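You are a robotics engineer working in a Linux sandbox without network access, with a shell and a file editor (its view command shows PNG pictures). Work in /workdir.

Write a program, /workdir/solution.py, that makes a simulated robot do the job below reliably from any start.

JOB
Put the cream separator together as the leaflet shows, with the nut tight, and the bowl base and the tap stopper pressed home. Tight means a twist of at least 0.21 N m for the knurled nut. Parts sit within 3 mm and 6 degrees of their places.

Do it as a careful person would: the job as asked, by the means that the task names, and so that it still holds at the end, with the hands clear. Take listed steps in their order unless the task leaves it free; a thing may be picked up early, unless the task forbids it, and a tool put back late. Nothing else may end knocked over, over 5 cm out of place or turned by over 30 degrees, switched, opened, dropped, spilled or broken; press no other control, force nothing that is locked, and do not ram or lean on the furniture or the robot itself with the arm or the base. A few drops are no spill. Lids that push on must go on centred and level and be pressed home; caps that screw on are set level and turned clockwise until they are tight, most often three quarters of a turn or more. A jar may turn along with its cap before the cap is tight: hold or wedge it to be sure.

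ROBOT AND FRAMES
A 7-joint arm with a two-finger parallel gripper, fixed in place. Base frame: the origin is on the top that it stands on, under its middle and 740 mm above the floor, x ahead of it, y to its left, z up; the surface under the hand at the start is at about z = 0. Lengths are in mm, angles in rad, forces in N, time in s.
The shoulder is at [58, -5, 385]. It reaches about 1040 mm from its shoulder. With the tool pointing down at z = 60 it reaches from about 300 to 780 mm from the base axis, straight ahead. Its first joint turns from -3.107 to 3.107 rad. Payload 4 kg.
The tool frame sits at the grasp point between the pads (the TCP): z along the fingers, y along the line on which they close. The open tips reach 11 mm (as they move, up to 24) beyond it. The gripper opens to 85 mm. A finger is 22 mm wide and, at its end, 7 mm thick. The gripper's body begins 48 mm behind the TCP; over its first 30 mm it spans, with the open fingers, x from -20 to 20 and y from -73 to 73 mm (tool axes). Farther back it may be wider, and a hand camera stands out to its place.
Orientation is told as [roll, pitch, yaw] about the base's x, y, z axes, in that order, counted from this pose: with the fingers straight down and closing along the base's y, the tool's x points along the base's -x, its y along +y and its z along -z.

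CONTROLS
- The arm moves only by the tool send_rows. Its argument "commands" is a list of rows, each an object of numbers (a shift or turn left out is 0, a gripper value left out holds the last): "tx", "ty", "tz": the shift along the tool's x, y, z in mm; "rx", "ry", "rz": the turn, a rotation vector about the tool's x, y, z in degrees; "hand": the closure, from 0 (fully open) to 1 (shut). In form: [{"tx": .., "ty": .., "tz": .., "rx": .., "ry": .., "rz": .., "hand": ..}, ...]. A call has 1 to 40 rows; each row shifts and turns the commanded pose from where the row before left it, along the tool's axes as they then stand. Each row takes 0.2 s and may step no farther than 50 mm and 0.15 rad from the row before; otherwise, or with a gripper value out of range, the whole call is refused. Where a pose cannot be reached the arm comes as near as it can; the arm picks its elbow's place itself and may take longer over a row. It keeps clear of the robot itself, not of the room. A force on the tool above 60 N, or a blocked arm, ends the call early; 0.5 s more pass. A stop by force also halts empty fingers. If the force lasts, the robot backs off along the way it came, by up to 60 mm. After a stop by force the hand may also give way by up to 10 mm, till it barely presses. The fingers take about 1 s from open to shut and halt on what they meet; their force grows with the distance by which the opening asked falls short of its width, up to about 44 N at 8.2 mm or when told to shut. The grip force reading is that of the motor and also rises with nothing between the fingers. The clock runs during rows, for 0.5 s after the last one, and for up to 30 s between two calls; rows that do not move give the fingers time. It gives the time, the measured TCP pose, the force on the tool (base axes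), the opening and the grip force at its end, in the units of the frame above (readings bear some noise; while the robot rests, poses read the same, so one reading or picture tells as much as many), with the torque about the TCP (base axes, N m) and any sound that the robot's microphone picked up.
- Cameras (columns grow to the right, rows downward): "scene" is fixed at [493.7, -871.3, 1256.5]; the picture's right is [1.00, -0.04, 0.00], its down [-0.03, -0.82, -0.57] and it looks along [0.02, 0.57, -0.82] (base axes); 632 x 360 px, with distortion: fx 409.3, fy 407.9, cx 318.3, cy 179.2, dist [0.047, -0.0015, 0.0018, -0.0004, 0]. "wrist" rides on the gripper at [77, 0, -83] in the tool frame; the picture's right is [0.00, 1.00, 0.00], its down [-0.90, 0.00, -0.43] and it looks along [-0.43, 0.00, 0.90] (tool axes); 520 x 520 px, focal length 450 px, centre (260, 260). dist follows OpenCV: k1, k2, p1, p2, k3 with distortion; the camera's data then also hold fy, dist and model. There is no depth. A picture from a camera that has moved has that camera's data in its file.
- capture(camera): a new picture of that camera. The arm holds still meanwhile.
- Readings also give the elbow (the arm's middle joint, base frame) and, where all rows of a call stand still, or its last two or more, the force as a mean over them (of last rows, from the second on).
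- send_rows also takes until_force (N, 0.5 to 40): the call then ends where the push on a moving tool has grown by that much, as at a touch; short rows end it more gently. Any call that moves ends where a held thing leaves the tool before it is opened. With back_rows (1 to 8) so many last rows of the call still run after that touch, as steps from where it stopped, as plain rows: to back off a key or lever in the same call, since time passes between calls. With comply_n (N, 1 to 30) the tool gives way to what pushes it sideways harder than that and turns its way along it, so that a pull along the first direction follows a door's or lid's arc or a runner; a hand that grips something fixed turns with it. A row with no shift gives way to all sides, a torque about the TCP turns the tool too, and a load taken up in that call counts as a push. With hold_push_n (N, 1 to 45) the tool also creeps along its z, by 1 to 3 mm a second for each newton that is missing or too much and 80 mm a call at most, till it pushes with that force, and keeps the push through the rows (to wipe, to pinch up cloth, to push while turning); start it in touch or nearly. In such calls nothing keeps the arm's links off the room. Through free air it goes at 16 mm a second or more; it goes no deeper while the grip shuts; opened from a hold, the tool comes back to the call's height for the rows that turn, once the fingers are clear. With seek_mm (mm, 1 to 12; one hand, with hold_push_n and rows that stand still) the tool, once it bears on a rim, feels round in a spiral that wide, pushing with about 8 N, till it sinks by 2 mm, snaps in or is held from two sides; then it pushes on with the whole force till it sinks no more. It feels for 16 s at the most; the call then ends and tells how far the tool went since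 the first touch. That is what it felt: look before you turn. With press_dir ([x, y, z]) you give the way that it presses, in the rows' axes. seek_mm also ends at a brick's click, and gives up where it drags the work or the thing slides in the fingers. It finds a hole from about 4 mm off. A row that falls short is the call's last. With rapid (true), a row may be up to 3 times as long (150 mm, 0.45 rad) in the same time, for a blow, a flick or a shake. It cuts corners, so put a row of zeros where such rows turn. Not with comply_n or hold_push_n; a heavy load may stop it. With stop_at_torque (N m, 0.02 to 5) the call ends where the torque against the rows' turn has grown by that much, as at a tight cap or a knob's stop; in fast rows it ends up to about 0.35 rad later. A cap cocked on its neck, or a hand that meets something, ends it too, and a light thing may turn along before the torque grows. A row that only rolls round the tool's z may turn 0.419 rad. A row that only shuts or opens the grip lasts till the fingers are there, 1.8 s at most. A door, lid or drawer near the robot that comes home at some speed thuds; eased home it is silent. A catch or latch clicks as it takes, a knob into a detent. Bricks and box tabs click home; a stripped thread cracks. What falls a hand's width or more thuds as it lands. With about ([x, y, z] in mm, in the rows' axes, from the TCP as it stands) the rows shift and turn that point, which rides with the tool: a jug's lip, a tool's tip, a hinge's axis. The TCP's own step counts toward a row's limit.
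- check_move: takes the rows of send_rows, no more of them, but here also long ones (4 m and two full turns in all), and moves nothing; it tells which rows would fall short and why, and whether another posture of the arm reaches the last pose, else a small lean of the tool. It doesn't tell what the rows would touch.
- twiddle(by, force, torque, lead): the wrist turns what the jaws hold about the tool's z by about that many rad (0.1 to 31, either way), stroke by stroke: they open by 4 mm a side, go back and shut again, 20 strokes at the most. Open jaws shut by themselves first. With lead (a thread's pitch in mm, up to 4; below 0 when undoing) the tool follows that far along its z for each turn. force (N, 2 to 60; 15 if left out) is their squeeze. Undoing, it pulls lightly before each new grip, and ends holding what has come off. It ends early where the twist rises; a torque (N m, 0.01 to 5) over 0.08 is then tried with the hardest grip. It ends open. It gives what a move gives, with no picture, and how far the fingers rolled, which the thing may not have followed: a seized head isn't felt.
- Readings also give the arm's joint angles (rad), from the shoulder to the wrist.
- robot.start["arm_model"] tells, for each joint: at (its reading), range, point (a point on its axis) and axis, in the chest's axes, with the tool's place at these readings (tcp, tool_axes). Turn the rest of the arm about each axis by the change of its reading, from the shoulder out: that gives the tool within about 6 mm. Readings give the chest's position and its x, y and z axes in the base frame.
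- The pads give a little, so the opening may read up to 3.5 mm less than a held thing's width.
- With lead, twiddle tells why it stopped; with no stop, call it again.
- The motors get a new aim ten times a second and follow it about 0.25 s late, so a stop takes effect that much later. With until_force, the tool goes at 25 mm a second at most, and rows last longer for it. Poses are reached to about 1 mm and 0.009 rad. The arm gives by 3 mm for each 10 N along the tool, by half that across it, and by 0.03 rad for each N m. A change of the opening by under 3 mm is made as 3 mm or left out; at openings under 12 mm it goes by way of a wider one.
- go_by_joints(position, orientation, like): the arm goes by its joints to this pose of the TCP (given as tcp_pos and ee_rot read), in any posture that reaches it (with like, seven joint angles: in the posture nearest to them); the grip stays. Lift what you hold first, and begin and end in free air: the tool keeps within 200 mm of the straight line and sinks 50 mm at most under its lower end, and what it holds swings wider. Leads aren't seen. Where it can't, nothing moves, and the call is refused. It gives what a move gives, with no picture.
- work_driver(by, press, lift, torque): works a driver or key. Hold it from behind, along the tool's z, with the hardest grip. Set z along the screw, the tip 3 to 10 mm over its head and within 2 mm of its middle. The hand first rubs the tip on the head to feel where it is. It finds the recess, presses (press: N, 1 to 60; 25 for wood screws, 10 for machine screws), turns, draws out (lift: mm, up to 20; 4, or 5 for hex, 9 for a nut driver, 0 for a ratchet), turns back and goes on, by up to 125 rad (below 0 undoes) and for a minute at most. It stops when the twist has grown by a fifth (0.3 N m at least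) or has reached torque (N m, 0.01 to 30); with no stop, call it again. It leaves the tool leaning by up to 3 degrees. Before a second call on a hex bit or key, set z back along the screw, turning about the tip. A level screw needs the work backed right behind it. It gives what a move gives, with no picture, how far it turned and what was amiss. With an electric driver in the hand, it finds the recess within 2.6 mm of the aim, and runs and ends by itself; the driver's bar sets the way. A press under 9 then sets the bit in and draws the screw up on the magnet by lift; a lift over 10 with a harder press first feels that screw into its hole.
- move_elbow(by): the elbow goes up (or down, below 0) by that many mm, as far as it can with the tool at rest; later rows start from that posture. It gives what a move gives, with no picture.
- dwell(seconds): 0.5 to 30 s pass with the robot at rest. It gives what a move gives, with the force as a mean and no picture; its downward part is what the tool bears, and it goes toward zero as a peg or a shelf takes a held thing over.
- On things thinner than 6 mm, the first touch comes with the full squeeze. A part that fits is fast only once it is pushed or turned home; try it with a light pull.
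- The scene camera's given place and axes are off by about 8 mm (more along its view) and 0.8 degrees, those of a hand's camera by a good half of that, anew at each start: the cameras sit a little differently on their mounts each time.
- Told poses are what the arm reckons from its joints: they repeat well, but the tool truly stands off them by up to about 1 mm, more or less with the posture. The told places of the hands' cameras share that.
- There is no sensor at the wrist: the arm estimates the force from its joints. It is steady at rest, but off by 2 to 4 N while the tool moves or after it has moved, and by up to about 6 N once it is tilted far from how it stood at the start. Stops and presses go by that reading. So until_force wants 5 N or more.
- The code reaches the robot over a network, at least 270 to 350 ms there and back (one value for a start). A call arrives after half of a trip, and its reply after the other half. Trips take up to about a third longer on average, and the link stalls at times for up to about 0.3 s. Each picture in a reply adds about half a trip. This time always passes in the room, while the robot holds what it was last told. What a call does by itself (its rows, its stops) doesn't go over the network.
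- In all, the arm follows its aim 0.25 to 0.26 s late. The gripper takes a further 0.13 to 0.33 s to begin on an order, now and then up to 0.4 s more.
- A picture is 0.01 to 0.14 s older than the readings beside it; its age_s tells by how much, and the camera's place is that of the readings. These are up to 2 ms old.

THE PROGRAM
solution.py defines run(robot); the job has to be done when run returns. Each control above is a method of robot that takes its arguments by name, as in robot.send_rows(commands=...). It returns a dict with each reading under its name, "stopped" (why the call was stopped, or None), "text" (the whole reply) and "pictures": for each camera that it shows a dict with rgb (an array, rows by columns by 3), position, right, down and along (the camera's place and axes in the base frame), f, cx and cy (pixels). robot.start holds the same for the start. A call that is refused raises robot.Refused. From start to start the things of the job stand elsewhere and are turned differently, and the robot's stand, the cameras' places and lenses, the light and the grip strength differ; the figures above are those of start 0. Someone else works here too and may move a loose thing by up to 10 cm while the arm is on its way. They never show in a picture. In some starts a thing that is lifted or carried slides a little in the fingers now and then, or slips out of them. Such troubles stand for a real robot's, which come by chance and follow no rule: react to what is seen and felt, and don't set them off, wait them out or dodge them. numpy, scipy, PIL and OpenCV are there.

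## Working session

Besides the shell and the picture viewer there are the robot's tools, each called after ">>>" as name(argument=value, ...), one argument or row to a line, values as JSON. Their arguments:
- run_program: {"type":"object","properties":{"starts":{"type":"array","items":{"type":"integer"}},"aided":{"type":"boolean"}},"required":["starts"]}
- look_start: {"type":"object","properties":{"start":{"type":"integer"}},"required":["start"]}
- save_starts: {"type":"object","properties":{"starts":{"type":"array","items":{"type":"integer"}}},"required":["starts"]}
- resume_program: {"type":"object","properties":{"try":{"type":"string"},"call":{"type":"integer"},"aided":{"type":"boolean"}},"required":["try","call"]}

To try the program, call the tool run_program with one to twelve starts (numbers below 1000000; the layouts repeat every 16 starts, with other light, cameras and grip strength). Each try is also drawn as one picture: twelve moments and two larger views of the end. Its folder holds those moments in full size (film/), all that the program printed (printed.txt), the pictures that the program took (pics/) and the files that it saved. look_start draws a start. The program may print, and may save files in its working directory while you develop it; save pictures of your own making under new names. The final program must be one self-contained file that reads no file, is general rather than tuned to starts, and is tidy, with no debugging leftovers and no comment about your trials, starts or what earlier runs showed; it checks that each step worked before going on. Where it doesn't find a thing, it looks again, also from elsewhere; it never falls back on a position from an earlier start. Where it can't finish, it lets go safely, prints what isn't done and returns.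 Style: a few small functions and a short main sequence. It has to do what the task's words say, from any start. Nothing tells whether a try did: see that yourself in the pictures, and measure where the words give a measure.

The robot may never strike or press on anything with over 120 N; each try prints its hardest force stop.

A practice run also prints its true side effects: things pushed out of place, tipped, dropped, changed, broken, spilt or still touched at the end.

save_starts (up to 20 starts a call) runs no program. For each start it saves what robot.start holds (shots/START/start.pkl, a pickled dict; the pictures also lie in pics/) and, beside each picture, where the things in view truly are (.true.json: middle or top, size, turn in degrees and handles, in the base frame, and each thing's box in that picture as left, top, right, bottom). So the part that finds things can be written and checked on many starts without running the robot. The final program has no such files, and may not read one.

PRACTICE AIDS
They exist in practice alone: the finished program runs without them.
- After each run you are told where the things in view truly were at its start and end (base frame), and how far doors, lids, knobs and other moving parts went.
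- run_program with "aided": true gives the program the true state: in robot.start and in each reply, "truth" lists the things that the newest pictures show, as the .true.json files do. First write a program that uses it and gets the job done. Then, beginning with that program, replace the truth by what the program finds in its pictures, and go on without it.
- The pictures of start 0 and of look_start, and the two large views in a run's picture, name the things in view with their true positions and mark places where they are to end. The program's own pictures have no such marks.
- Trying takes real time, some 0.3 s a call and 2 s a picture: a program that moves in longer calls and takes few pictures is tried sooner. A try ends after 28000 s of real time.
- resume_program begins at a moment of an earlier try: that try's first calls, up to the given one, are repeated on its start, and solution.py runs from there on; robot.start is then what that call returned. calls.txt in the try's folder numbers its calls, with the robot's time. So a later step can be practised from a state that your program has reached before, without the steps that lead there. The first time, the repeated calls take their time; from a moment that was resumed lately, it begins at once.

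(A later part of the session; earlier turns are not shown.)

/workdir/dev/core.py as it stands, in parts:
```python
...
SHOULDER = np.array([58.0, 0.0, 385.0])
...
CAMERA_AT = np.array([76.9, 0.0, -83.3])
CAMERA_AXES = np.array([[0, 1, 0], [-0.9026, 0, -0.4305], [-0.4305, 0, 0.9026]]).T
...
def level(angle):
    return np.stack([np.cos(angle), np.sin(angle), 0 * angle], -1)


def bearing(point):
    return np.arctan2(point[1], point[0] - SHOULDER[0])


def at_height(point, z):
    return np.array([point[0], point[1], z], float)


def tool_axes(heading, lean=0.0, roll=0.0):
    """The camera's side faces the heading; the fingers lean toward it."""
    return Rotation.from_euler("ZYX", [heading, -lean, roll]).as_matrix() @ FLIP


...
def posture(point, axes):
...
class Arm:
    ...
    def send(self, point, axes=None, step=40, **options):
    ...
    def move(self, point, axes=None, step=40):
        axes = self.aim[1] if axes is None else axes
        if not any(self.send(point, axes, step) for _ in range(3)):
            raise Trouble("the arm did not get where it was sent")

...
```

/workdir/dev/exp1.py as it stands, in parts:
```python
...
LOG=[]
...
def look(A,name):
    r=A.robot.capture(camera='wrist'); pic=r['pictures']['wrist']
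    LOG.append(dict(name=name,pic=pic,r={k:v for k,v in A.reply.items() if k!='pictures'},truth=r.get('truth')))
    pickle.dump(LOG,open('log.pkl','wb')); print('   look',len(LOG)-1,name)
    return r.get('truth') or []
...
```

```bash
cd /workdir && cat > dev/survey0.py <<'E'
def red_spot(pic):
    hsv=cv2.cvtColor(pic['rgb'],cv2.COLOR_RGB2HSV).astype(int)
    m=(((hsv[...,0]+4)%180<8)&(hsv[...,1]>150)&(hsv[...,2]>40)).astype(np.uint8)
    m=cv2.morphologyEx(m,cv2.MORPH_OPEN,np.ones((5,5)))
    n,_,st,c=cv2.connectedComponentsWithStats(m)
    if n<2: return 0,None
    i=1+st[1:,4].argmax(); d=np.column_stack([pic['right'],pic['down'],pic['along']])@np.r_[(c[i]-260)/pic['f'],1]
    return st[i,4],pic['position']+d*(50-pic['position'][2])/d[2]
def aim_at(A,c,hd,lean,dist):
    R=tool_axes(hd,lean); p=c-R@CAMERA_AT-R@CAMERA_AXES[:,2]*dist
    ok=A.send(p,R); 
    if not ok: print('short',c,hd,lean,dist,A.reply['stopped'],A.reply['joint angles'],posture(p,R))
def run(robot):
    A=Arm(robot)
    A.move(at_height(A.point,400))
    best=(0,None)
    for b in (0.0,0.7):
        A.move(at_height(SHOULDER+level(b)*460,400),tool_axes(b,0.25)); look(A,'sweep')
        s=red_spot(LOG[-1]['pic']); best=max(best,s,key=lambda s:s[0])
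    c=best[1]; b=bearing(c); print('housing',best)
    for rel,r,lean in [(45,370,0.05),(15,370,0.05),(-15,370,0.05),(-45,370,0.05),(-75,370,0.05),(-50,560,0.4),(-25,560,0.4),(0,640,0.55),(20,640,0.55),(40,640,0.55)]:
        a=b+np.radians(rel); ok=A.send(at_height(SHOULDER+level(a)*r,400),tool_axes(a,lean)); look(A,'survey')
        if not ok: print('short',rel,r,A.reply['joint angles'])
    A.move(at_height(c,330),tool_axes(b))
    for sw,lean,dist in [(0,0,330),(0,-0.3,260),(-1.2,0.45,230),(-2.3,0,260),(1.2,0.45,330),(2.3,0,260),(0,0,200)]:
        aim_at(A,c,b+sw,lean,dist); look(A,'housing')
E
cat dev/core.py dev/exp1.py dev/survey0.py > solution.py
```

```text
(no output)
```

>>> run_program(
  starts=[0,1,2,3,4,5,6,7],
  aided=true,
)

```text
start 0: the program ran to its end; ended at 72 s after 40 calls; force stops 0; side effects: none; picture: runs/024_start0/film.png
truly, at the start (base frame, mm): sealing ring middle [333.0, -416.0, 20.0], turned 48.0 degrees; milk distributor middle [424.0, 105.0, 28.0], turned 39.0 degrees; bowl disc middle [389.0, -361.0, 27.0], turned 48.0 degrees; bowl disc middle [441.0, -303.0, 27.0], turned 48.0 degrees; bowl disc middle [493.0, -245.0, 27.0], turned 48.0 degrees; bowl disc middle [546.0, -187.0, 27.0], turned 48.0 degrees; bowl disc middle [333.0, -311.0, 27.0], turned 48.0 degrees; bowl disc middle [385.0, -253.0, 27.0], turned 48.0 degrees; bowl disc middle [437.0, -195.0, 27.0], turned 48.0 degrees; top disc middle [489.0, -137.0, 31.0], turned 48.0 degrees; bowl hood middle [584.0, -52.0, 34.0], turned 51.0 degrees; milk spout middle [567.0, 176.0, 21.0], turned -72.0 degrees; cream spout middle [765.0, 391.0, 23.0], turned 140.0 degrees; float chamber middle [381.0, -66.0, 19.0], turned 47.0 degrees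; float middle [901.0, 200.0, 12.0], turned 141.0 degrees; milk tank middle [244.0, -152.0, 37.0], turned 47.0 degrees
truly, at the end (base frame, mm): sealing ring middle [333.0, -416.0, 20.0], turned 48.0 degrees; milk distributor middle [424.0, 105.0, 28.0], turned 39.0 degrees; bowl disc middle [389.0, -361.0, 27.0], turned 48.0 degrees; bowl disc middle [441.0, -303.0, 27.0], turned 48.0 degrees; bowl disc middle [493.0, -245.0, 27.0], turned 48.0 degrees; bowl disc middle [546.0, -187.0, 27.0], turned 48.0 degrees; bowl disc middle [333.0, -311.0, 27.0], turned 48.0 degrees; bowl disc middle [385.0, -253.0, 27.0], turned 48.0 degrees; bowl disc middle [437.0, -195.0, 27.0], turned 48.0 degrees; top disc middle [489.0, -137.0, 31.0], turned 48.0 degrees; bowl hood middle [584.0, -52.0, 34.0], turned 51.0 degrees; milk spout middle [567.0, 176.0, 21.0], turned -72.0 degrees; cream spout middle [765.0, 391.0, 23.0], turned 140.0 degrees; float chamber middle [381.0, -66.0, 19.0], turned 47.0 degrees; float middle [901.0, 200.0, 12.0], turned 141.0 degrees; milk tank middle [244.0, -152.0, 37.0], turned 47.0 degrees
   look 0 sweep
   look 1 sweep
housing (np.int32(2956), array([491.73,  46.02,  50.  ]))
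   look 2 survey
   look 3 survey
   look 4 survey
   look 5 survey
   look 6 survey
   look 7 survey
   look 8 survey
   look 9 survey
   look 10 survey
   look 11 survey
   look 12 housing
   look 13 housing
   look 14 housing
   look 15 housing
   look 16 housing
   look 17 housing
   look 18 housing

start 1: the program ran to its end; ended at 75 s after 41 calls; force stops 0; side effects: none; picture: runs/024_start1/film.png
truly, at the start (base frame, mm): sealing ring middle [314.0, -421.0, 20.0], turned 44.0 degrees; milk distributor middle [597.0, -61.0, 28.0], turned -9.0 degrees; bowl disc middle [373.0, -370.0, 27.0], turned 44.0 degrees; bowl disc middle [429.0, -316.0, 27.0], turned 44.0 degrees; bowl disc middle [485.0, -261.0, 27.0], turned 44.0 degrees; bowl disc middle [541.0, -207.0, 27.0], turned 44.0 degrees; bowl disc middle [320.0, -316.0, 27.0], turned 44.0 degrees; bowl disc middle [376.0, -262.0, 27.0], turned 44.0 degrees; bowl disc middle [432.0, -207.0, 27.0], turned 44.0 degrees; top disc middle [487.0, -152.0, 31.0], turned 44.0 degrees; bowl hood middle [883.0, 219.0, 34.0], turned 134.0 degrees; milk spout middle [649.0, 167.0, 21.0], turned 75.0 degrees; cream spout middle [754.0, 363.0, 23.0], turned -68.0 degrees; float chamber middle [372.0, -5.0, 19.0], turned 145.0 degrees; float middle [856.0, 112.0, 12.0], turned -52.0 degrees; milk tank middle [259.0, -162.0, 37.0], turned 51.0 degrees
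truly, at the end (base frame, mm): sealing ring middle [314.0, -421.0, 20.0], turned 44.0 degrees; milk distributor middle [597.0, -61.0, 28.0], turned -9.0 degrees; bowl disc middle [373.0, -370.0, 27.0], turned 44.0 degrees; bowl disc middle [429.0, -316.0, 27.0], turned 44.0 degrees; bowl disc middle [485.0, -261.0, 27.0], turned 44.0 degrees; bowl disc middle [541.0, -207.0, 27.0], turned 44.0 degrees; bowl disc middle [320.0, -316.0, 27.0], turned 44.0 degrees; bowl disc middle [376.0, -262.0, 27.0], turned 44.0 degrees; bowl disc middle [432.0, -207.0, 27.0], turned 44.0 degrees; top disc middle [487.0, -152.0, 31.0], turned 44.0 degrees; bowl hood middle [883.0, 219.0, 34.0], turned 134.0 degrees; milk spout middle [649.0, 167.0, 21.0], turned 75.0 degrees; cream spout middle [754.0, 363.0, 23.0], turned -68.0 degrees; float chamber middle [372.0, -5.0, 19.0], turned 145.0 degrees; float middle [856.0, 112.0, 12.0], turned -52.0 degrees; milk tank middle [259.0, -162.0, 37.0], turned 51.0 degrees
   look 0 sweep
   look 1 sweep
housing (np.int32(2347), array([508.27,  97.24,  50.  ]))
   look 2 survey
   look 3 survey
   look 4 survey
   look 5 survey
   look 6 survey
   look 7 survey
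short -50 560 [-0.574, 0.342, 0.124, 1.541, -0.07, 0.867, 0.058]
   look 8 survey
short -25 560 [-0.246, 0.33, -0.026, 1.555, 0.023, 0.853, -0.016]
   look 9 survey
   look 10 survey
   look 11 survey
   look 12 housing
   look 13 housing
   look 14 housing
   look 15 housing
   look 16 housing
   look 17 housing
   look 18 housing

start 2: the program ran to its end; ended at 73 s after 40 calls; force stops 0; side effects: none; picture: runs/024_start2/film.png
truly, at the start (base frame, mm): sealing ring middle [517.0, -71.0, 20.0], turned 87.0 degrees; milk distributor middle [448.0, 342.0, 28.0], turned 97.0 degrees; bowl disc middle [525.0, 7.0, 27.0], turned 87.0 degrees; bowl disc middle [529.0, 85.0, 27.0], turned 87.0 degrees; bowl disc middle [532.0, 163.0, 27.0], turned 87.0 degrees; bowl disc middle [536.0, 241.0, 27.0], turned 87.0 degrees; bowl disc middle [449.0, 10.0, 27.0], turned 87.0 degrees; bowl disc middle [453.0, 88.0, 27.0], turned 87.0 degrees; bowl disc middle [456.0, 166.0, 27.0], turned 87.0 degrees; top disc middle [460.0, 244.0, 31.0], turned 87.0 degrees; bowl hood middle [511.0, 667.0, 34.0], turned 120.0 degrees; milk spout middle [307.0, 553.0, 21.0], turned -97.0 degrees; cream spout middle [298.0, 810.0, 23.0], turned -139.0 degrees; float chamber middle [294.0, 237.0, 19.0], turned 157.0 degrees; float middle [498.0, 775.0, 12.0], turned -26.0 degrees; milk tank middle [279.0, 47.0, 37.0], turned 87.0 degrees
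truly, at the end (base frame, mm): sealing ring middle [517.0, -71.0, 20.0], turned 87.0 degrees; milk distributor middle [448.0, 342.0, 28.0], turned 97.0 degrees; bowl disc middle [525.0, 7.0, 27.0], turned 87.0 degrees; bowl disc middle [529.0, 85.0, 27.0], turned 87.0 degrees; bowl disc middle [532.0, 163.0, 27.0], turned 87.0 degrees; bowl disc middle [536.0, 241.0, 27.0], turned 87.0 degrees; bowl disc middle [449.0, 10.0, 27.0], turned 87.0 degrees; bowl disc middle [453.0, 88.0, 27.0], turned 87.0 degrees; bowl disc middle [456.0, 166.0, 27.0], turned 87.0 degrees; top disc middle [460.0, 244.0, 31.0], turned 87.0 degrees; bowl hood middle [511.0, 667.0, 34.0], turned 120.0 degrees; milk spout middle [307.0, 553.0, 21.0], turned -97.0 degrees; cream spout middle [298.0, 810.0, 23.0], turned -139.0 degrees; float chamber middle [294.0, 237.0, 19.0], turned 157.0 degrees; float middle [498.0, 775.0, 12.0], turned -26.0 degrees; milk tank middle [279.0, 47.0, 37.0], turned 87.0 degrees
   look 0 sweep
   look 1 sweep
housing (np.int32(830), array([276.52, 402.83,  50.  ]))
   look 2 survey
   look 3 survey
   look 4 survey
   look 5 survey
   look 6 survey
   look 7 survey
   look 8 survey
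   look 9 survey
   look 10 survey
   look 11 survey
   look 12 housing
   look 13 housing
   look 14 housing
   look 15 housing
   look 16 housing
   look 17 housing
   look 18 housing

start 3: the program ran to its end; ended at 70 s after 40 calls; force stops 0; side effects: none; picture: runs/024_start3/film.png
truly, at the start (base frame, mm): sealing ring middle [325.0, -383.0, 20.0], turned 42.0 degrees; milk distributor middle [627.0, -78.0, 28.0], turned 124.0 degrees; bowl disc middle [386.0, -335.0, 27.0], turned 42.0 degrees; bowl disc middle [445.0, -283.0, 27.0], turned 42.0 degrees; bowl disc middle [503.0, -231.0, 27.0], turned 42.0 degrees; bowl disc middle [561.0, -179.0, 27.0], turned 42.0 degrees; bowl disc middle [336.0, -278.0, 27.0], turned 42.0 degrees; bowl disc middle [394.0, -226.0, 27.0], turned 42.0 degrees; bowl disc middle [452.0, -174.0, 27.0], turned 42.0 degrees; top disc middle [510.0, -122.0, 31.0], turned 42.0 degrees; bowl hood middle [817.0, 48.0, 34.0], turned 31.0 degrees; milk spout middle [633.0, 190.0, 21.0], turned -115.0 degrees; cream spout middle [740.0, 373.0, 23.0], turned -21.0 degrees; float chamber middle [388.0, 19.0, 19.0], turned -68.0 degrees; float middle [872.0, 185.0, 12.0], turned -84.0 degrees; milk tank middle [216.0, -112.0, 37.0], turned 54.0 degrees
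truly, at the end (base frame, mm): sealing ring middle [325.0, -383.0, 20.0], turned 42.0 degrees; milk distributor middle [627.0, -78.0, 28.0], turned 124.0 degrees; bowl disc middle [386.0, -335.0, 27.0], turned 42.0 degrees; bowl disc middle [445.0, -283.0, 27.0], turned 42.0 degrees; bowl disc middle [503.0, -231.0, 27.0], turned 42.0 degrees; bowl disc middle [561.0, -179.0, 27.0], turned 42.0 degrees; bowl disc middle [336.0, -278.0, 27.0], turned 42.0 degrees; bowl disc middle [394.0, -226.0, 27.0], turned 42.0 degrees; bowl disc middle [452.0, -174.0, 27.0], turned 42.0 degrees; top disc middle [510.0, -122.0, 31.0], turned 42.0 degrees; bowl hood middle [817.0, 48.0, 34.0], turned 31.0 degrees; milk spout middle [633.0, 190.0, 21.0], turned -115.0 degrees; cream spout middle [740.0, 373.0, 23.0], turned -21.0 degrees; float chamber middle [388.0, 19.0, 19.0], turned -68.0 degrees; float middle [872.0, 185.0, 12.0], turned -84.0 degrees; milk tank middle [216.0, -112.0, 37.0], turned 54.0 degrees
   look 0 sweep
   look 1 sweep
housing (np.int32(3074), array([480.55,  38.72,  50.  ]))
   look 2 survey
   look 3 survey
   look 4 survey
   look 5 survey
   look 6 survey
   look 7 survey
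   look 8 survey
   look 9 survey
   look 10 survey
   look 11 survey
   look 12 housing
   look 13 housing
   look 14 housing
   look 15 housing
   look 16 housing
   look 17 housing
   look 18 housing

start 4: the program ran to its end; ended at 74 s after 40 calls; force stops 0; side effects: none; picture: runs/024_start4/film.png
truly, at the start (base frame, mm): sealing ring middle [332.0, -411.0, 20.0], turned 45.0 degrees; milk distributor middle [656.0, -102.0, 28.0], turned -98.0 degrees; bowl disc middle [390.0, -360.0, 27.0], turned 45.0 degrees; bowl disc middle [446.0, -305.0, 27.0], turned 45.0 degrees; bowl disc middle [501.0, -250.0, 27.0], turned 45.0 degrees; bowl disc middle [557.0, -196.0, 27.0], turned 45.0 degrees; bowl disc middle [337.0, -306.0, 27.0], turned 45.0 degrees; bowl disc middle [392.0, -251.0, 27.0], turned 45.0 degrees; bowl disc middle [448.0, -196.0, 27.0], turned 45.0 degrees; top disc middle [503.0, -142.0, 31.0], turned 45.0 degrees; bowl hood middle [838.0, 105.0, 34.0], turned 42.0 degrees; milk spout middle [604.0, 160.0, 21.0], turned 58.0 degrees; cream spout middle [728.0, 272.0, 23.0], turned 45.0 degrees; float chamber middle [407.0, -29.0, 19.0], turned 35.0 degrees; float middle [903.0, 207.0, 12.0], turned 51.0 degrees; milk tank middle [262.0, -172.0, 37.0], turned 50.0 degrees
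truly, at the end (base frame, mm): sealing ring middle [332.0, -411.0, 20.0], turned 45.0 degrees; milk distributor middle [656.0, -102.0, 28.0], turned -98.0 degrees; bowl disc middle [390.0, -360.0, 27.0], turned 45.0 degrees; bowl disc middle [446.0, -305.0, 27.0], turned 45.0 degrees; bowl disc middle [501.0, -250.0, 27.0], turned 45.0 degrees; bowl disc middle [557.0, -196.0, 27.0], turned 45.0 degrees; bowl disc middle [337.0, -306.0, 27.0], turned 45.0 degrees; bowl disc middle [392.0, -251.0, 27.0], turned 45.0 degrees; bowl disc middle [448.0, -196.0, 27.0], turned 45.0 degrees; top disc middle [503.0, -142.0, 31.0], turned 45.0 degrees; bowl hood middle [838.0, 105.0, 34.0], turned 42.0 degrees; milk spout middle [604.0, 160.0, 21.0], turned 58.0 degrees; cream spout middle [728.0, 272.0, 23.0], turned 45.0 degrees; float chamber middle [407.0, -29.0, 19.0], turned 35.0 degrees; float middle [903.0, 207.0, 12.0], turned 51.0 degrees; milk tank middle [262.0, -172.0, 37.0], turned 50.0 degrees
   look 0 sweep
   look 1 sweep
housing (np.int32(2516), array([505.13, 101.37,  50.  ]))
   look 2 survey
   look 3 survey
   look 4 survey
   look 5 survey
   look 6 survey
   look 7 survey
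   look 8 survey
   look 9 survey
   look 10 survey
   look 11 survey
   look 12 housing
   look 13 housing
   look 14 housing
   look 15 housing
   look 16 housing
   look 17 housing
   look 18 housing

start 5: the program ran to its end; ended at 74 s after 40 calls; force stops 0; side effects: none; picture: runs/024_start5/film.png
truly, at the start (base frame, mm): sealing ring middle [322.0, -406.0, 20.0], turned 45.0 degrees; milk distributor middle [607.0, -45.0, 28.0], turned 57.0 degrees; bowl disc middle [381.0, -355.0, 27.0], turned 45.0 degrees; bowl disc middle [436.0, -300.0, 27.0], turned 45.0 degrees; bowl disc middle [491.0, -244.0, 27.0], turned 45.0 degrees; bowl disc middle [546.0, -189.0, 27.0], turned 45.0 degrees; bowl disc middle [327.0, -301.0, 27.0], turned 45.0 degrees; bowl disc middle [382.0, -246.0, 27.0], turned 45.0 degrees; bowl disc middle [437.0, -191.0, 27.0], turned 45.0 degrees; top disc middle [492.0, -136.0, 31.0], turned 45.0 degrees; bowl hood middle [853.0, 114.0, 34.0], turned 31.0 degrees; milk spout middle [666.0, 166.0, 21.0], turned 51.0 degrees; cream spout middle [769.0, 283.0, 23.0], turned -124.0 degrees; float chamber middle [377.0, -67.0, 19.0], turned -23.0 degrees; float middle [939.0, 184.0, 12.0], turned 120.0 degrees; milk tank middle [229.0, -168.0, 37.0], turned 43.0 degrees
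truly, at the end (base frame, mm): sealing ring middle [322.0, -406.0, 20.0], turned 45.0 degrees; milk distributor middle [607.0, -45.0, 28.0], turned 57.0 degrees; bowl disc middle [381.0, -355.0, 27.0], turned 45.0 degrees; bowl disc middle [436.0, -300.0, 27.0], turned 45.0 degrees; bowl disc middle [491.0, -244.0, 27.0], turned 45.0 degrees; bowl disc middle [546.0, -189.0, 27.0], turned 45.0 degrees; bowl disc middle [327.0, -301.0, 27.0], turned 45.0 degrees; bowl disc middle [382.0, -246.0, 27.0], turned 45.0 degrees; bowl disc middle [437.0, -191.0, 27.0], turned 45.0 degrees; top disc middle [492.0, -136.0, 31.0], turned 45.0 degrees; bowl hood middle [853.0, 114.0, 34.0], turned 31.0 degrees; milk spout middle [666.0, 166.0, 21.0], turned 51.0 degrees; cream spout middle [769.0, 283.0, 23.0], turned -124.0 degrees; float chamber middle [377.0, -67.0, 19.0], turned -23.0 degrees; float middle [939.0, 184.0, 12.0], turned 120.0 degrees; milk tank middle [229.0, -168.0, 37.0], turned 43.0 degrees
   look 0 sweep
   look 1 sweep
housing (np.int32(2584), array([511.57,  97.63,  50.  ]))
   look 2 survey
   look 3 survey
   look 4 survey
   look 5 survey
   look 6 survey
   look 7 survey
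   look 8 survey
   look 9 survey
   look 10 survey
   look 11 survey
   look 12 housing
   look 13 housing
   look 14 housing
   look 15 housing
   look 16 housing
   look 17 housing
   look 18 housing

start 6: the program ran to its end; ended at 73 s after 41 calls; force stops 0; side effects: none; picture: runs/024_start6/film.png
truly, at the start (base frame, mm): sealing ring middle [303.0, -408.0, 20.0], turned 44.0 degrees; milk distributor middle [404.0, 123.0, 28.0], turned -153.0 degrees; bowl disc middle [362.0, -357.0, 27.0], turned 44.0 degrees; bowl disc middle [417.0, -303.0, 27.0], turned 44.0 degrees; bowl disc middle [473.0, -248.0, 27.0], turned 44.0 degrees; bowl disc middle [529.0, -194.0, 27.0], turned 44.0 degrees; bowl disc middle [309.0, -303.0, 27.0], turned 44.0 degrees; bowl disc middle [364.0, -249.0, 27.0], turned 44.0 degrees; bowl disc middle [420.0, -194.0, 27.0], turned 44.0 degrees; top disc middle [476.0, -139.0, 31.0], turned 44.0 degrees; bowl hood middle [760.0, 116.0, 34.0], turned -90.0 degrees; milk spout middle [554.0, 236.0, 21.0], turned -142.0 degrees; cream spout middle [816.0, 346.0, 23.0], turned 10.0 degrees; float chamber middle [342.0, -32.0, 19.0], turned 44.0 degrees; float middle [840.0, 53.0, 12.0], turned -151.0 degrees; milk tank middle [220.0, -149.0, 37.0], turned 43.0 degrees
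truly, at the end (base frame, mm): sealing ring middle [303.0, -408.0, 20.0], turned 44.0 degrees; milk distributor middle [404.0, 123.0, 28.0], turned -153.0 degrees; bowl disc middle [362.0, -357.0, 27.0], turned 44.0 degrees; bowl disc middle [417.0, -303.0, 27.0], turned 44.0 degrees; bowl disc middle [473.0, -248.0, 27.0], turned 44.0 degrees; bowl disc middle [529.0, -194.0, 27.0], turned 44.0 degrees; bowl disc middle [309.0, -303.0, 27.0], turned 44.0 degrees; bowl disc middle [364.0, -249.0, 27.0], turned 44.0 degrees; bowl disc middle [420.0, -194.0, 27.0], turned 44.0 degrees; top disc middle [476.0, -139.0, 31.0], turned 44.0 degrees; bowl hood middle [760.0, 116.0, 34.0], turned -90.0 degrees; milk spout middle [554.0, 236.0, 21.0], turned -142.0 degrees; cream spout middle [816.0, 346.0, 23.0], turned 10.0 degrees; float chamber middle [342.0, -32.0, 19.0], turned 44.0 degrees; float middle [840.0, 53.0, 12.0], turned -151.0 degrees; milk tank middle [220.0, -149.0, 37.0], turned 43.0 degrees
   look 0 sweep
   look 1 sweep
housing (np.int32(2220), array([516.39, 100.26,  50.  ]))
   look 2 survey
   look 3 survey
   look 4 survey
   look 5 survey
   look 6 survey
   look 7 survey
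   look 8 survey
   look 9 survey
   look 10 survey
   look 11 survey
   look 12 housing
   look 13 housing
   look 14 housing
   look 15 housing
   look 16 housing
   look 17 housing
   look 18 housing

start 7: the program ran to its end; ended at 71 s after 40 calls; force stops 0; side effects: none; picture: runs/024_start7/film.png
truly, at the start (base frame, mm): sealing ring middle [339.0, -425.0, 20.0], turned 46.0 degrees; milk distributor middle [608.0, 3.0, 28.0], turned -140.0 degrees; bowl disc middle [396.0, -372.0, 27.0], turned 46.0 degrees; bowl disc middle [450.0, -316.0, 27.0], turned 46.0 degrees; bowl disc middle [504.0, -259.0, 27.0], turned 46.0 degrees; bowl disc middle [558.0, -203.0, 27.0], turned 46.0 degrees; bowl disc middle [341.0, -320.0, 27.0], turned 46.0 degrees; bowl disc middle [395.0, -263.0, 27.0], turned 46.0 degrees; bowl disc middle [449.0, -207.0, 27.0], turned 46.0 degrees; top disc middle [503.0, -150.0, 31.0], turned 46.0 degrees; bowl hood middle [761.0, 34.0, 34.0], turned -11.0 degrees; milk spout middle [613.0, 196.0, 21.0], turned 32.0 degrees; cream spout middle [670.0, 377.0, 23.0], turned 56.0 degrees; float chamber middle [408.0, -43.0, 19.0], turned -6.0 degrees; float middle [841.0, 239.0, 12.0], turned 39.0 degrees; milk tank middle [236.0, -164.0, 37.0], turned 79.0 degrees
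truly, at the end (base frame, mm): sealing ring middle [339.0, -425.0, 20.0], turned 46.0 degrees; milk distributor middle [608.0, 3.0, 28.0], turned -140.0 degrees; bowl disc middle [396.0, -372.0, 27.0], turned 46.0 degrees; bowl disc middle [450.0, -316.0, 27.0], turned 46.0 degrees; bowl disc middle [504.0, -259.0, 27.0], turned 46.0 degrees; bowl disc middle [558.0, -203.0, 27.0], turned 46.0 degrees; bowl disc middle [341.0, -320.0, 27.0], turned 46.0 degrees; bowl disc middle [395.0, -263.0, 27.0], turned 46.0 degrees; bowl disc middle [449.0, -207.0, 27.0], turned 46.0 degrees; top disc middle [503.0, -150.0, 31.0], turned 46.0 degrees; bowl hood middle [761.0, 34.0, 34.0], turned -11.0 degrees; milk spout middle [613.0, 196.0, 21.0], turned 32.0 degrees; cream spout middle [670.0, 377.0, 23.0], turned 56.0 degrees; float chamber middle [408.0, -43.0, 19.0], turned -6.0 degrees; float middle [841.0, 239.0, 12.0], turned 39.0 degrees; milk tank middle [236.0, -164.0, 37.0], turned 79.0 degrees
   look 0 sweep
   look 1 sweep
housing (np.int32(2354), array([508.82, 101.41,  50.  ]))
   look 2 survey
   look 3 survey
   look 4 survey
   look 5 survey
   look 6 survey
   look 7 survey
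   look 8 survey
   look 9 survey
   look 10 survey
   look 11 survey
   look 12 housing
   look 13 housing
   look 14 housing
   look 15 housing
   look 16 housing
   look 17 housing
   look 18 housing
```

```bash
cd /workdir; ls; ls dev runs; cat dev/core.py; cat dev/exp1.py; cat dev/survey0.py
```

```text
dev
pics
runs
shots
solution.py
start0
tmp
dev:
ba.py
core.py
exp0.py
exp0_full.py
exp1.py
kin.py
lib0.py
lib1.py
meas.py
pp.sh
sheet.py
survey0.py

runs:
002_start1
003_start0
004_start0
005_start0
006_start0
007_start0
008_start0
009_start0
010_start0
011_start0
012_start0
013_start0
014_start0
015_start0
016_start0
017_start0
018_start0
019_start0
020_start0
021_start0
022_start0
024_start0
024_start1
024_start2
024_start3
024_start4
024_start5
024_start6
024_start7
import cv2
import numpy as np
from scipy.optimize import least_squares
from scipy.spatial.transform import Rotation

UP = np.array([0.0, 0.0, 1.0])
FLIP = np.diag([1.0, -1.0, -1.0])
SHOULDER = np.array([58.0, 0.0, 385.0])
UPPER_ARM, FOREARM, HAND = 421.0, 314.0, 309.5
CAMERA_AT = np.array([76.9, 0.0, -83.3])
CAMERA_AXES = np.array([[0, 1, 0], [-0.9026, 0, -0.4305], [-0.4305, 0, 0.9026]]).T


class Trouble(Exception):
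    """A step went wrong."""


def turn(vector):
    return Rotation.from_rotvec(vector).as_matrix()


def turn_of(matrix):
    return Rotation.from_matrix(matrix).as_rotvec()


def wrap(angle):
    return (angle + np.pi) % (2 * np.pi) - np.pi


def level(angle):
    return np.stack([np.cos(angle), np.sin(angle), 0 * angle], -1)


def bearing(point):
    return np.arctan2(point[1], point[0] - SHOULDER[0])


def at_height(point, z):
    return np.array([point[0], point[1], z], float)


def tool_axes(heading, lean=0.0, roll=0.0):
    """The camera's side faces the heading; the fingers lean toward it."""
    return Rotation.from_euler("ZYX", [heading, -lean, roll]).as_matrix() @ FLIP


def tool_angles(axes):
    return Rotation.from_matrix(axes @ FLIP).as_euler("ZYX") * [1, -1, 1]


def tip_reach(opening):
    """How far the finger tips stand beyond the TCP."""
    return np.sqrt(57.5**2 - (opening / 2 - 5.5) ** 2) - 33


def posture(point, axes):
    wrist = point - HAND * axes[:, 2] - SHOULDER
    span = np.linalg.norm(wrist)
    if not 260 < span < 722:
        return None
    out = level(np.arctan2(wrist[1], wrist[0]))
    bend = np.arccos((span**2 + FOREARM**2 - UPPER_ARM**2) / (2 * span * FOREARM))
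    pitch = np.arcsin(wrist[2] / span) - bend
    forearm = out * np.cos(pitch) + UP * np.sin(pitch)
    hinge = np.cross(forearm, axes[:, 2])
    fifth = np.arctan2(hinge @ np.cross(np.cross(UP, out), forearm), hinge @ np.cross(UP, out))
    sixth = np.arccos(forearm @ axes[:, 2])
    seventh = np.arctan2(hinge @ axes[:, 0], -hinge @ axes[:, 1])
    return span, fifth, sixth, seventh


class Arm:
    def __init__(self, robot):
        self.robot = robot
        self.note(robot.start)
        self.aim = self.point, self.axes

    def note(self, reply):
        self.reply = reply
        self.point = np.array(reply["tcp_pos"], float)
        self.axes = Rotation.from_euler("xyz", reply["ee_rot"]).as_matrix() @ np.diag([-1.0, 1.0, -1.0])
        self.opening = reply["gripper_width"]
        return reply

    def rows_to(self, point, axes, step):
        start, start_axes = self.aim
        first, last = tool_angles(start_axes), tool_angles(axes)
        rolled = bearing(start) + self.reply["joint angles"][6]
        first[0] = rolled + wrap(first[0] - rolled)
        last[0] = bearing(point) + wrap(last[0] - bearing(point))
        count = int(max(np.linalg.norm(point - start) / step, np.abs(last - first).sum() / 0.14)) + 1
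        poses = [(start + u * (point - start), tool_axes(*first + u * (last - first))) for u in np.linspace(0, 1, count + 1)]
        names = "tx", "ty", "tz", "rx", "ry", "rz"
        return [dict(zip(names, np.r_[a.T @ (q - p), np.degrees(turn_of(a.T @ b))].tolist()))
                for (p, a), (q, b) in zip(poses, poses[1:])]

    def send(self, point, axes=None, step=40, **options):
        axes = self.aim[1] if axes is None else axes
        point = np.array(point, float)
        rows = self.rows_to(point, axes, step)
        for i in range(0, len(rows), 40):
            if self.note(self.robot.send_rows(commands=rows[i:i + 40], **options))["stopped"]:
                break
        off, askew = self.point - point, turn_of(self.axes @ axes.T)
        there = np.linalg.norm(off) < 2 and np.linalg.norm(askew) < 0.02 and not self.reply["stopped"]
        share = 0.25 if there else 1
        self.aim = point + share * off, turn(share * askew) @ axes
        return there

    def move(self, point, axes=None, step=40):
        axes = self.aim[1] if axes is None else axes
        if not any(self.send(point, axes, step) for _ in range(3)):
            raise Trouble("the arm did not get where it was sent")

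    def grip(self, opening):
        self.note(self.robot.send_rows(commands=[{"hand": float(np.clip(1 - opening / 85, 0, 1))}]))
import pickle
np.set_printoptions(precision=2,suppress=True,linewidth=200)
LOG=[]
def say(A,t):
    r=A.reply; print(f"{t:10s} t={r['clock']} p={A.point} F={r['ft_force']} M={r['moment']} w={r['gripper_width']} g={r['grip_force']} stop={bool(r['stopped'])}", {k:v for k,v in r.items() if k not in ('stopped','text','clock','tcp_pos','ee_rot','ft_force','moment','gripper_width','grip_force','joint angles','elbow','chest position','chest axes','truth','pictures') and not k.startswith(('joints allow','stopped','mean'))} or '')
def look(A,name):
    r=A.robot.capture(camera='wrist'); pic=r['pictures']['wrist']
    LOG.append(dict(name=name,pic=pic,r={k:v for k,v in A.reply.items() if k!='pictures'},truth=r.get('truth')))
    pickle.dump(LOG,open('log.pkl','wb')); print('   look',len(LOG)-1,name)
    return r.get('truth') or []
def tell(T,name):
    for t in T:
        if t['name']==name and (name!='bowl disc' or t['centre'][2]>30): print('   TRUTH',name,t['centre'],t['yaw'],t['tilt'],t['foot_top_z'])
H=np.array([512.25,45.74,0])
def pick(A,name,c,tip,w,heading,lean=0,gap=14,squeeze=9,safe=200,off=0):
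    c=np.array([c[0],c[1],0.]); R=tool_axes(heading,lean)
    g=c+R[:,1]*off+UP*tip
    p=g-R[:,2]*tip_reach(w)
    A.move(at_height(A.point,max(safe,A.point[2]))); A.grip(min(85,w+gap)); A.move(at_height(p,safe),R); 
    A.move(p+UP*25,R); A.send(p,R,until_force=8); say(A,name+' down'); print('   post',np.array(posture(p,R) or 0),A.reply['joint angles'])
    A.grip(max(0,w-squeeze)); say(A,'grip'); tell(look(A,name+' gripped'),name)
    held=(R.T@(c-p),R)
    A.move(p+UP*30,step=10); A.move(at_height(p,safe)); say(A,'lifted')
    return held
def place(A,name,held,z0,seat,clear,w,heading,gap=10,force=8,open_=True,over=6,safe=200):
    off,R=held
    R=tool_axes(heading,tool_angles(R)[1])
    p=H+UP*(seat-z0)-R@off
    A.move(at_height(A.point,max(A.point[2],p[2]+clear+5,safe)))
    A.move(at_height(p,A.point[2]),R); A.move(p+UP*clear,R); tell(look(A,name+' held'),name)
    print('   expect z',p[2],'post',np.array(posture(p,R) or 0),A.reply['joint angles'])
    A.send(p-UP*(over+force*0.3*(over>0)),R,step=10,until_force=force); say(A,'seat')
    if open_:
        A.grip(min(85,w+gap)); say(A,'open'); A.move(at_height(p,A.point[2]+clear),R,step=15); tell(look(A,name+' placed'),name)
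    return p,R
def press(A,z,heading=0.1,force=40):
    A.grip(0); R=tool_axes(heading)
    A.move(H+UP*(z+24+8),R); A.send(H+UP*(z+24-25),R,step=10,until_force=force); say(A,'press')
    A.move(H+UP*(z+60),R); say(A,'up')
def red_spot(pic):
    hsv=cv2.cvtColor(pic['rgb'],cv2.COLOR_RGB2HSV).astype(int)
    m=(((hsv[...,0]+4)%180<8)&(hsv[...,1]>150)&(hsv[...,2]>40)).astype(np.uint8)
    m=cv2.morphologyEx(m,cv2.MORPH_OPEN,np.ones((5,5)))
    n,_,st,c=cv2.connectedComponentsWithStats(m)
    if n<2: return 0,None
    i=1+st[1:,4].argmax(); d=np.column_stack([pic['right'],pic['down'],pic['along']])@np.r_[(c[i]-260)/pic['f'],1]
    return st[i,4],pic['position']+d*(50-pic['position'][2])/d[2]
def aim_at(A,c,hd,lean,dist):
    R=tool_axes(hd,lean); p=c-R@CAMERA_AT-R@CAMERA_AXES[:,2]*dist
    ok=A.send(p,R); 
    if not ok: print('short',c,hd,lean,dist,A.reply['stopped'],A.reply['joint angles'],posture(p,R))
def run(robot):
    A=Arm(robot)
    A.move(at_height(A.point,400))
    best=(0,None)
    for b in (0.0,0.7):
        A.move(at_height(SHOULDER+level(b)*460,400),tool_axes(b,0.25)); look(A,'sweep')
        s=red_spot(LOG[-1]['pic']); best=max(best,s,key=lambda s:s[0])
    c=best[1]; b=bearing(c); print('housing',best)
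    for rel,r,lean in [(45,370,0.05),(15,370,0.05),(-15,370,0.05),(-45,370,0.05),(-75,370,0.05),(-50,560,0.4),(-25,560,0.4),(0,640,0.55),(20,640,0.55),(40,640,0.55)]:
        a=b+np.radians(rel); ok=A.send(at_height(SHOULDER+level(a)*r,400),tool_axes(a,lean)); look(A,'survey')
        if not ok: print('short',rel,r,A.reply['joint angles'])
    A.move(at_height(c,330),tool_axes(b))
    for sw,lean,dist in [(0,0,330),(0,-0.3,260),(-1.2,0.45,230),(-2.3,0,260),(1.2,0.45,330),(2.3,0,260),(0,0,200)]:
        aim_at(A,c,b+sw,lean,dist); look(A,'housing')
```

```bash
cd /workdir; cat dev/meas.py; cat dev/sheet.py; cat dev/pp.sh; ls runs/024_start0 shots/0 shots/0/pics
```

```text
import pickle,cv2,numpy as np,sys
from scipy.spatial.transform import Rotation as Rot
from scipy.optimize import least_squares, minimize
np.set_printoptions(precision=2,suppress=True,linewidth=200)
R0=np.diag([-1.,1,-1]); a=np.radians(25.5)
CR=np.array([[0,1,0],[-np.cos(a),0,-np.sin(a)],[-np.sin(a),0,np.cos(a)]]).T; CP=np.array([76.9,0,-83.3])
class V:
    def __init__(s,l,mode='cc'):
        p=l['pic']; s.name=l['name']; s.rgb=p['rgb']
        c=np.array(p['position']);R=Rot.from_matrix(np.column_stack([p['right'],p['down'],p['along']])).as_matrix()
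        T=Rot.from_euler('xyz',l['r']['ee_rot']).as_matrix()@R0
        s.c0=c if mode[0]=='c' else l['r']['tcp_pos']+T@CP
        s.R0=R if mode[1]=='c' else T@CR
        s.T=T; s.tcp=np.array(l['r']['tcp_pos']); s.q=np.array(l['r']['joint angles'])
        s.img=cv2.GaussianBlur(p['rgb'].astype(np.float32),(0,0),0.7)
        s.gx=cv2.Sobel(s.img,-1,1,0)/8;s.gy=cv2.Sobel(s.img,-1,0,1)/8
        s.mask=np.ones((520,520),np.float32); s.mask[310:,:130]=0; s.mask[310:,385:]=0
        s.set(np.zeros(7))
    def set(s,x):
        s.c=s.c0+s.R0@x[:3]; s.R=s.R0@cv2.Rodrigues(np.array(x[3:6],float))[0]; s.f=449.7*(1+x[6])
    def proj(s,P):
        q=(P-s.c)@s.R; return q[...,:2]/np.maximum(q[...,2:],1)*s.f+259.5
def samp(im,uv):
    sh=uv.shape[:-1]; u=uv.reshape(-1,2).astype(np.float32); n=len(u); m=-n%1000
    u=np.r_[u,np.zeros((m,2),np.float32)].reshape(-1,1000,2)
    o=cv2.remap(im,u,None,cv2.INTER_LINEAR)
    return o.reshape((n+m,)+im.shape[2:])[:n].reshape(sh+im.shape[2:])
TH=np.linspace(0,2*np.pi,72,endpoint=False)
U=np.c_[np.cos(TH),np.sin(TH),0*TH]; Tn=np.c_[-np.sin(TH),np.cos(TH),0*TH]
def circ(v,c,r):
    P=np.array(c)[...,None,:]+np.array(r)[...,None,None]*U
    uv=v.proj(P); t=v.proj(P+0.1*Tn)-uv; t/=np.linalg.norm(t,axis=-1,keepdims=True)+1e-9
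    return P,uv,np.stack([t[...,1],-t[...,0]],-1)
def score(v,c,r):
    P,uv,n=circ(v,c,r)
    gx,gy=samp(v.gx,uv),samp(v.gy,uv)
    gn=np.linalg.norm(gx*n[...,:1]+gy*n[...,1:],axis=-1); gt=np.linalg.norm(gx*n[...,1:]-gy*n[...,:1],axis=-1)
    g=np.maximum(gn-2*gt,0)
    return (g/(g+15)*samp(v.mask,uv)).mean(-1)
def edges(v,c,r,k=2.0):
    P,uv,n=circ(v,c,r)
    o=np.arange(-k,k+.01,0.25)
    q=uv[:,None]+o[None,:,None]*n[:,None]
    g=np.linalg.norm(samp(v.gx,q)*n[:,None,:1]+samp(v.gy,q)*n[:,None,1:],axis=-1)
    i=g.argmax(1); ok=(i>1)&(i<len(o)-2)&(g.max(1)>8)&(samp(v.mask,uv)>0.99)
    w=np.maximum(g-0.6*g.max(1,keepdims=True),0); d=(w*o).sum(1)/(w.sum(1)+1e-9)
    return ok, uv+d[:,None]*n, n
def acc(vs,xy,rmax,zmin,zmax,st=0.5):
    r=np.arange(1,rmax,st);z=np.arange(zmin,zmax,st)
    out=np.zeros((len(z),len(r)))
    for v in vs:
        for i,zz in enumerate(z):
            out[i]+=score(v,np.array([*xy,zz])+0*r[:,None],r)
    return r,z,out/len(vs)
def peaks(r,z,A,n=14):
    from scipy.ndimage import maximum_filter
    m=(A==maximum_filter(A,5)); ij=np.argwhere(m); ij=ij[np.argsort(-A[m])][:n]
    return [(float(r[j]),float(z[i]),round(float(A[i,j]),2)) for i,j in ij]
import pickle,cv2,numpy as np,sys
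L=pickle.load(open(sys.argv[1]+'/log.pkl','rb'))
ids=eval(sys.argv[2]) if len(sys.argv)>2 else range(len(L))
n=int(sys.argv[3]) if len(sys.argv)>3 else 4
ims=[]
for i in ids:
    if i>=len(L): break
    im=L[i]['pic']['rgb'][::-1,::-1,::-1].copy(); cv2.putText(im,f"{i} {L[i]['name']}",(10,510),0,.7,(0,255,255),2); ims.append(im)
while len(ims)%n: ims.append(ims[0]*0)
cv2.imwrite('tmp/s.png',np.vstack([np.hstack(ims[i:i+n]) for i in range(0,len(ims),n)]))
grep -v "  post\|  look\|^lifted" runs/$1*/printed.txt | sed 's/ M=[^]]*]//' | cut -c1-${2:-150}
runs/024_start0:
calls.txt
film
film.png
log.pkl
pics
printed.txt
solution.py

shots/0:
pics
start.pkl

shots/0/pics:
000_scene.json
000_scene.png
000_scene.true.json
000_wrist.json
000_wrist.png
000_wrist.true.json
```

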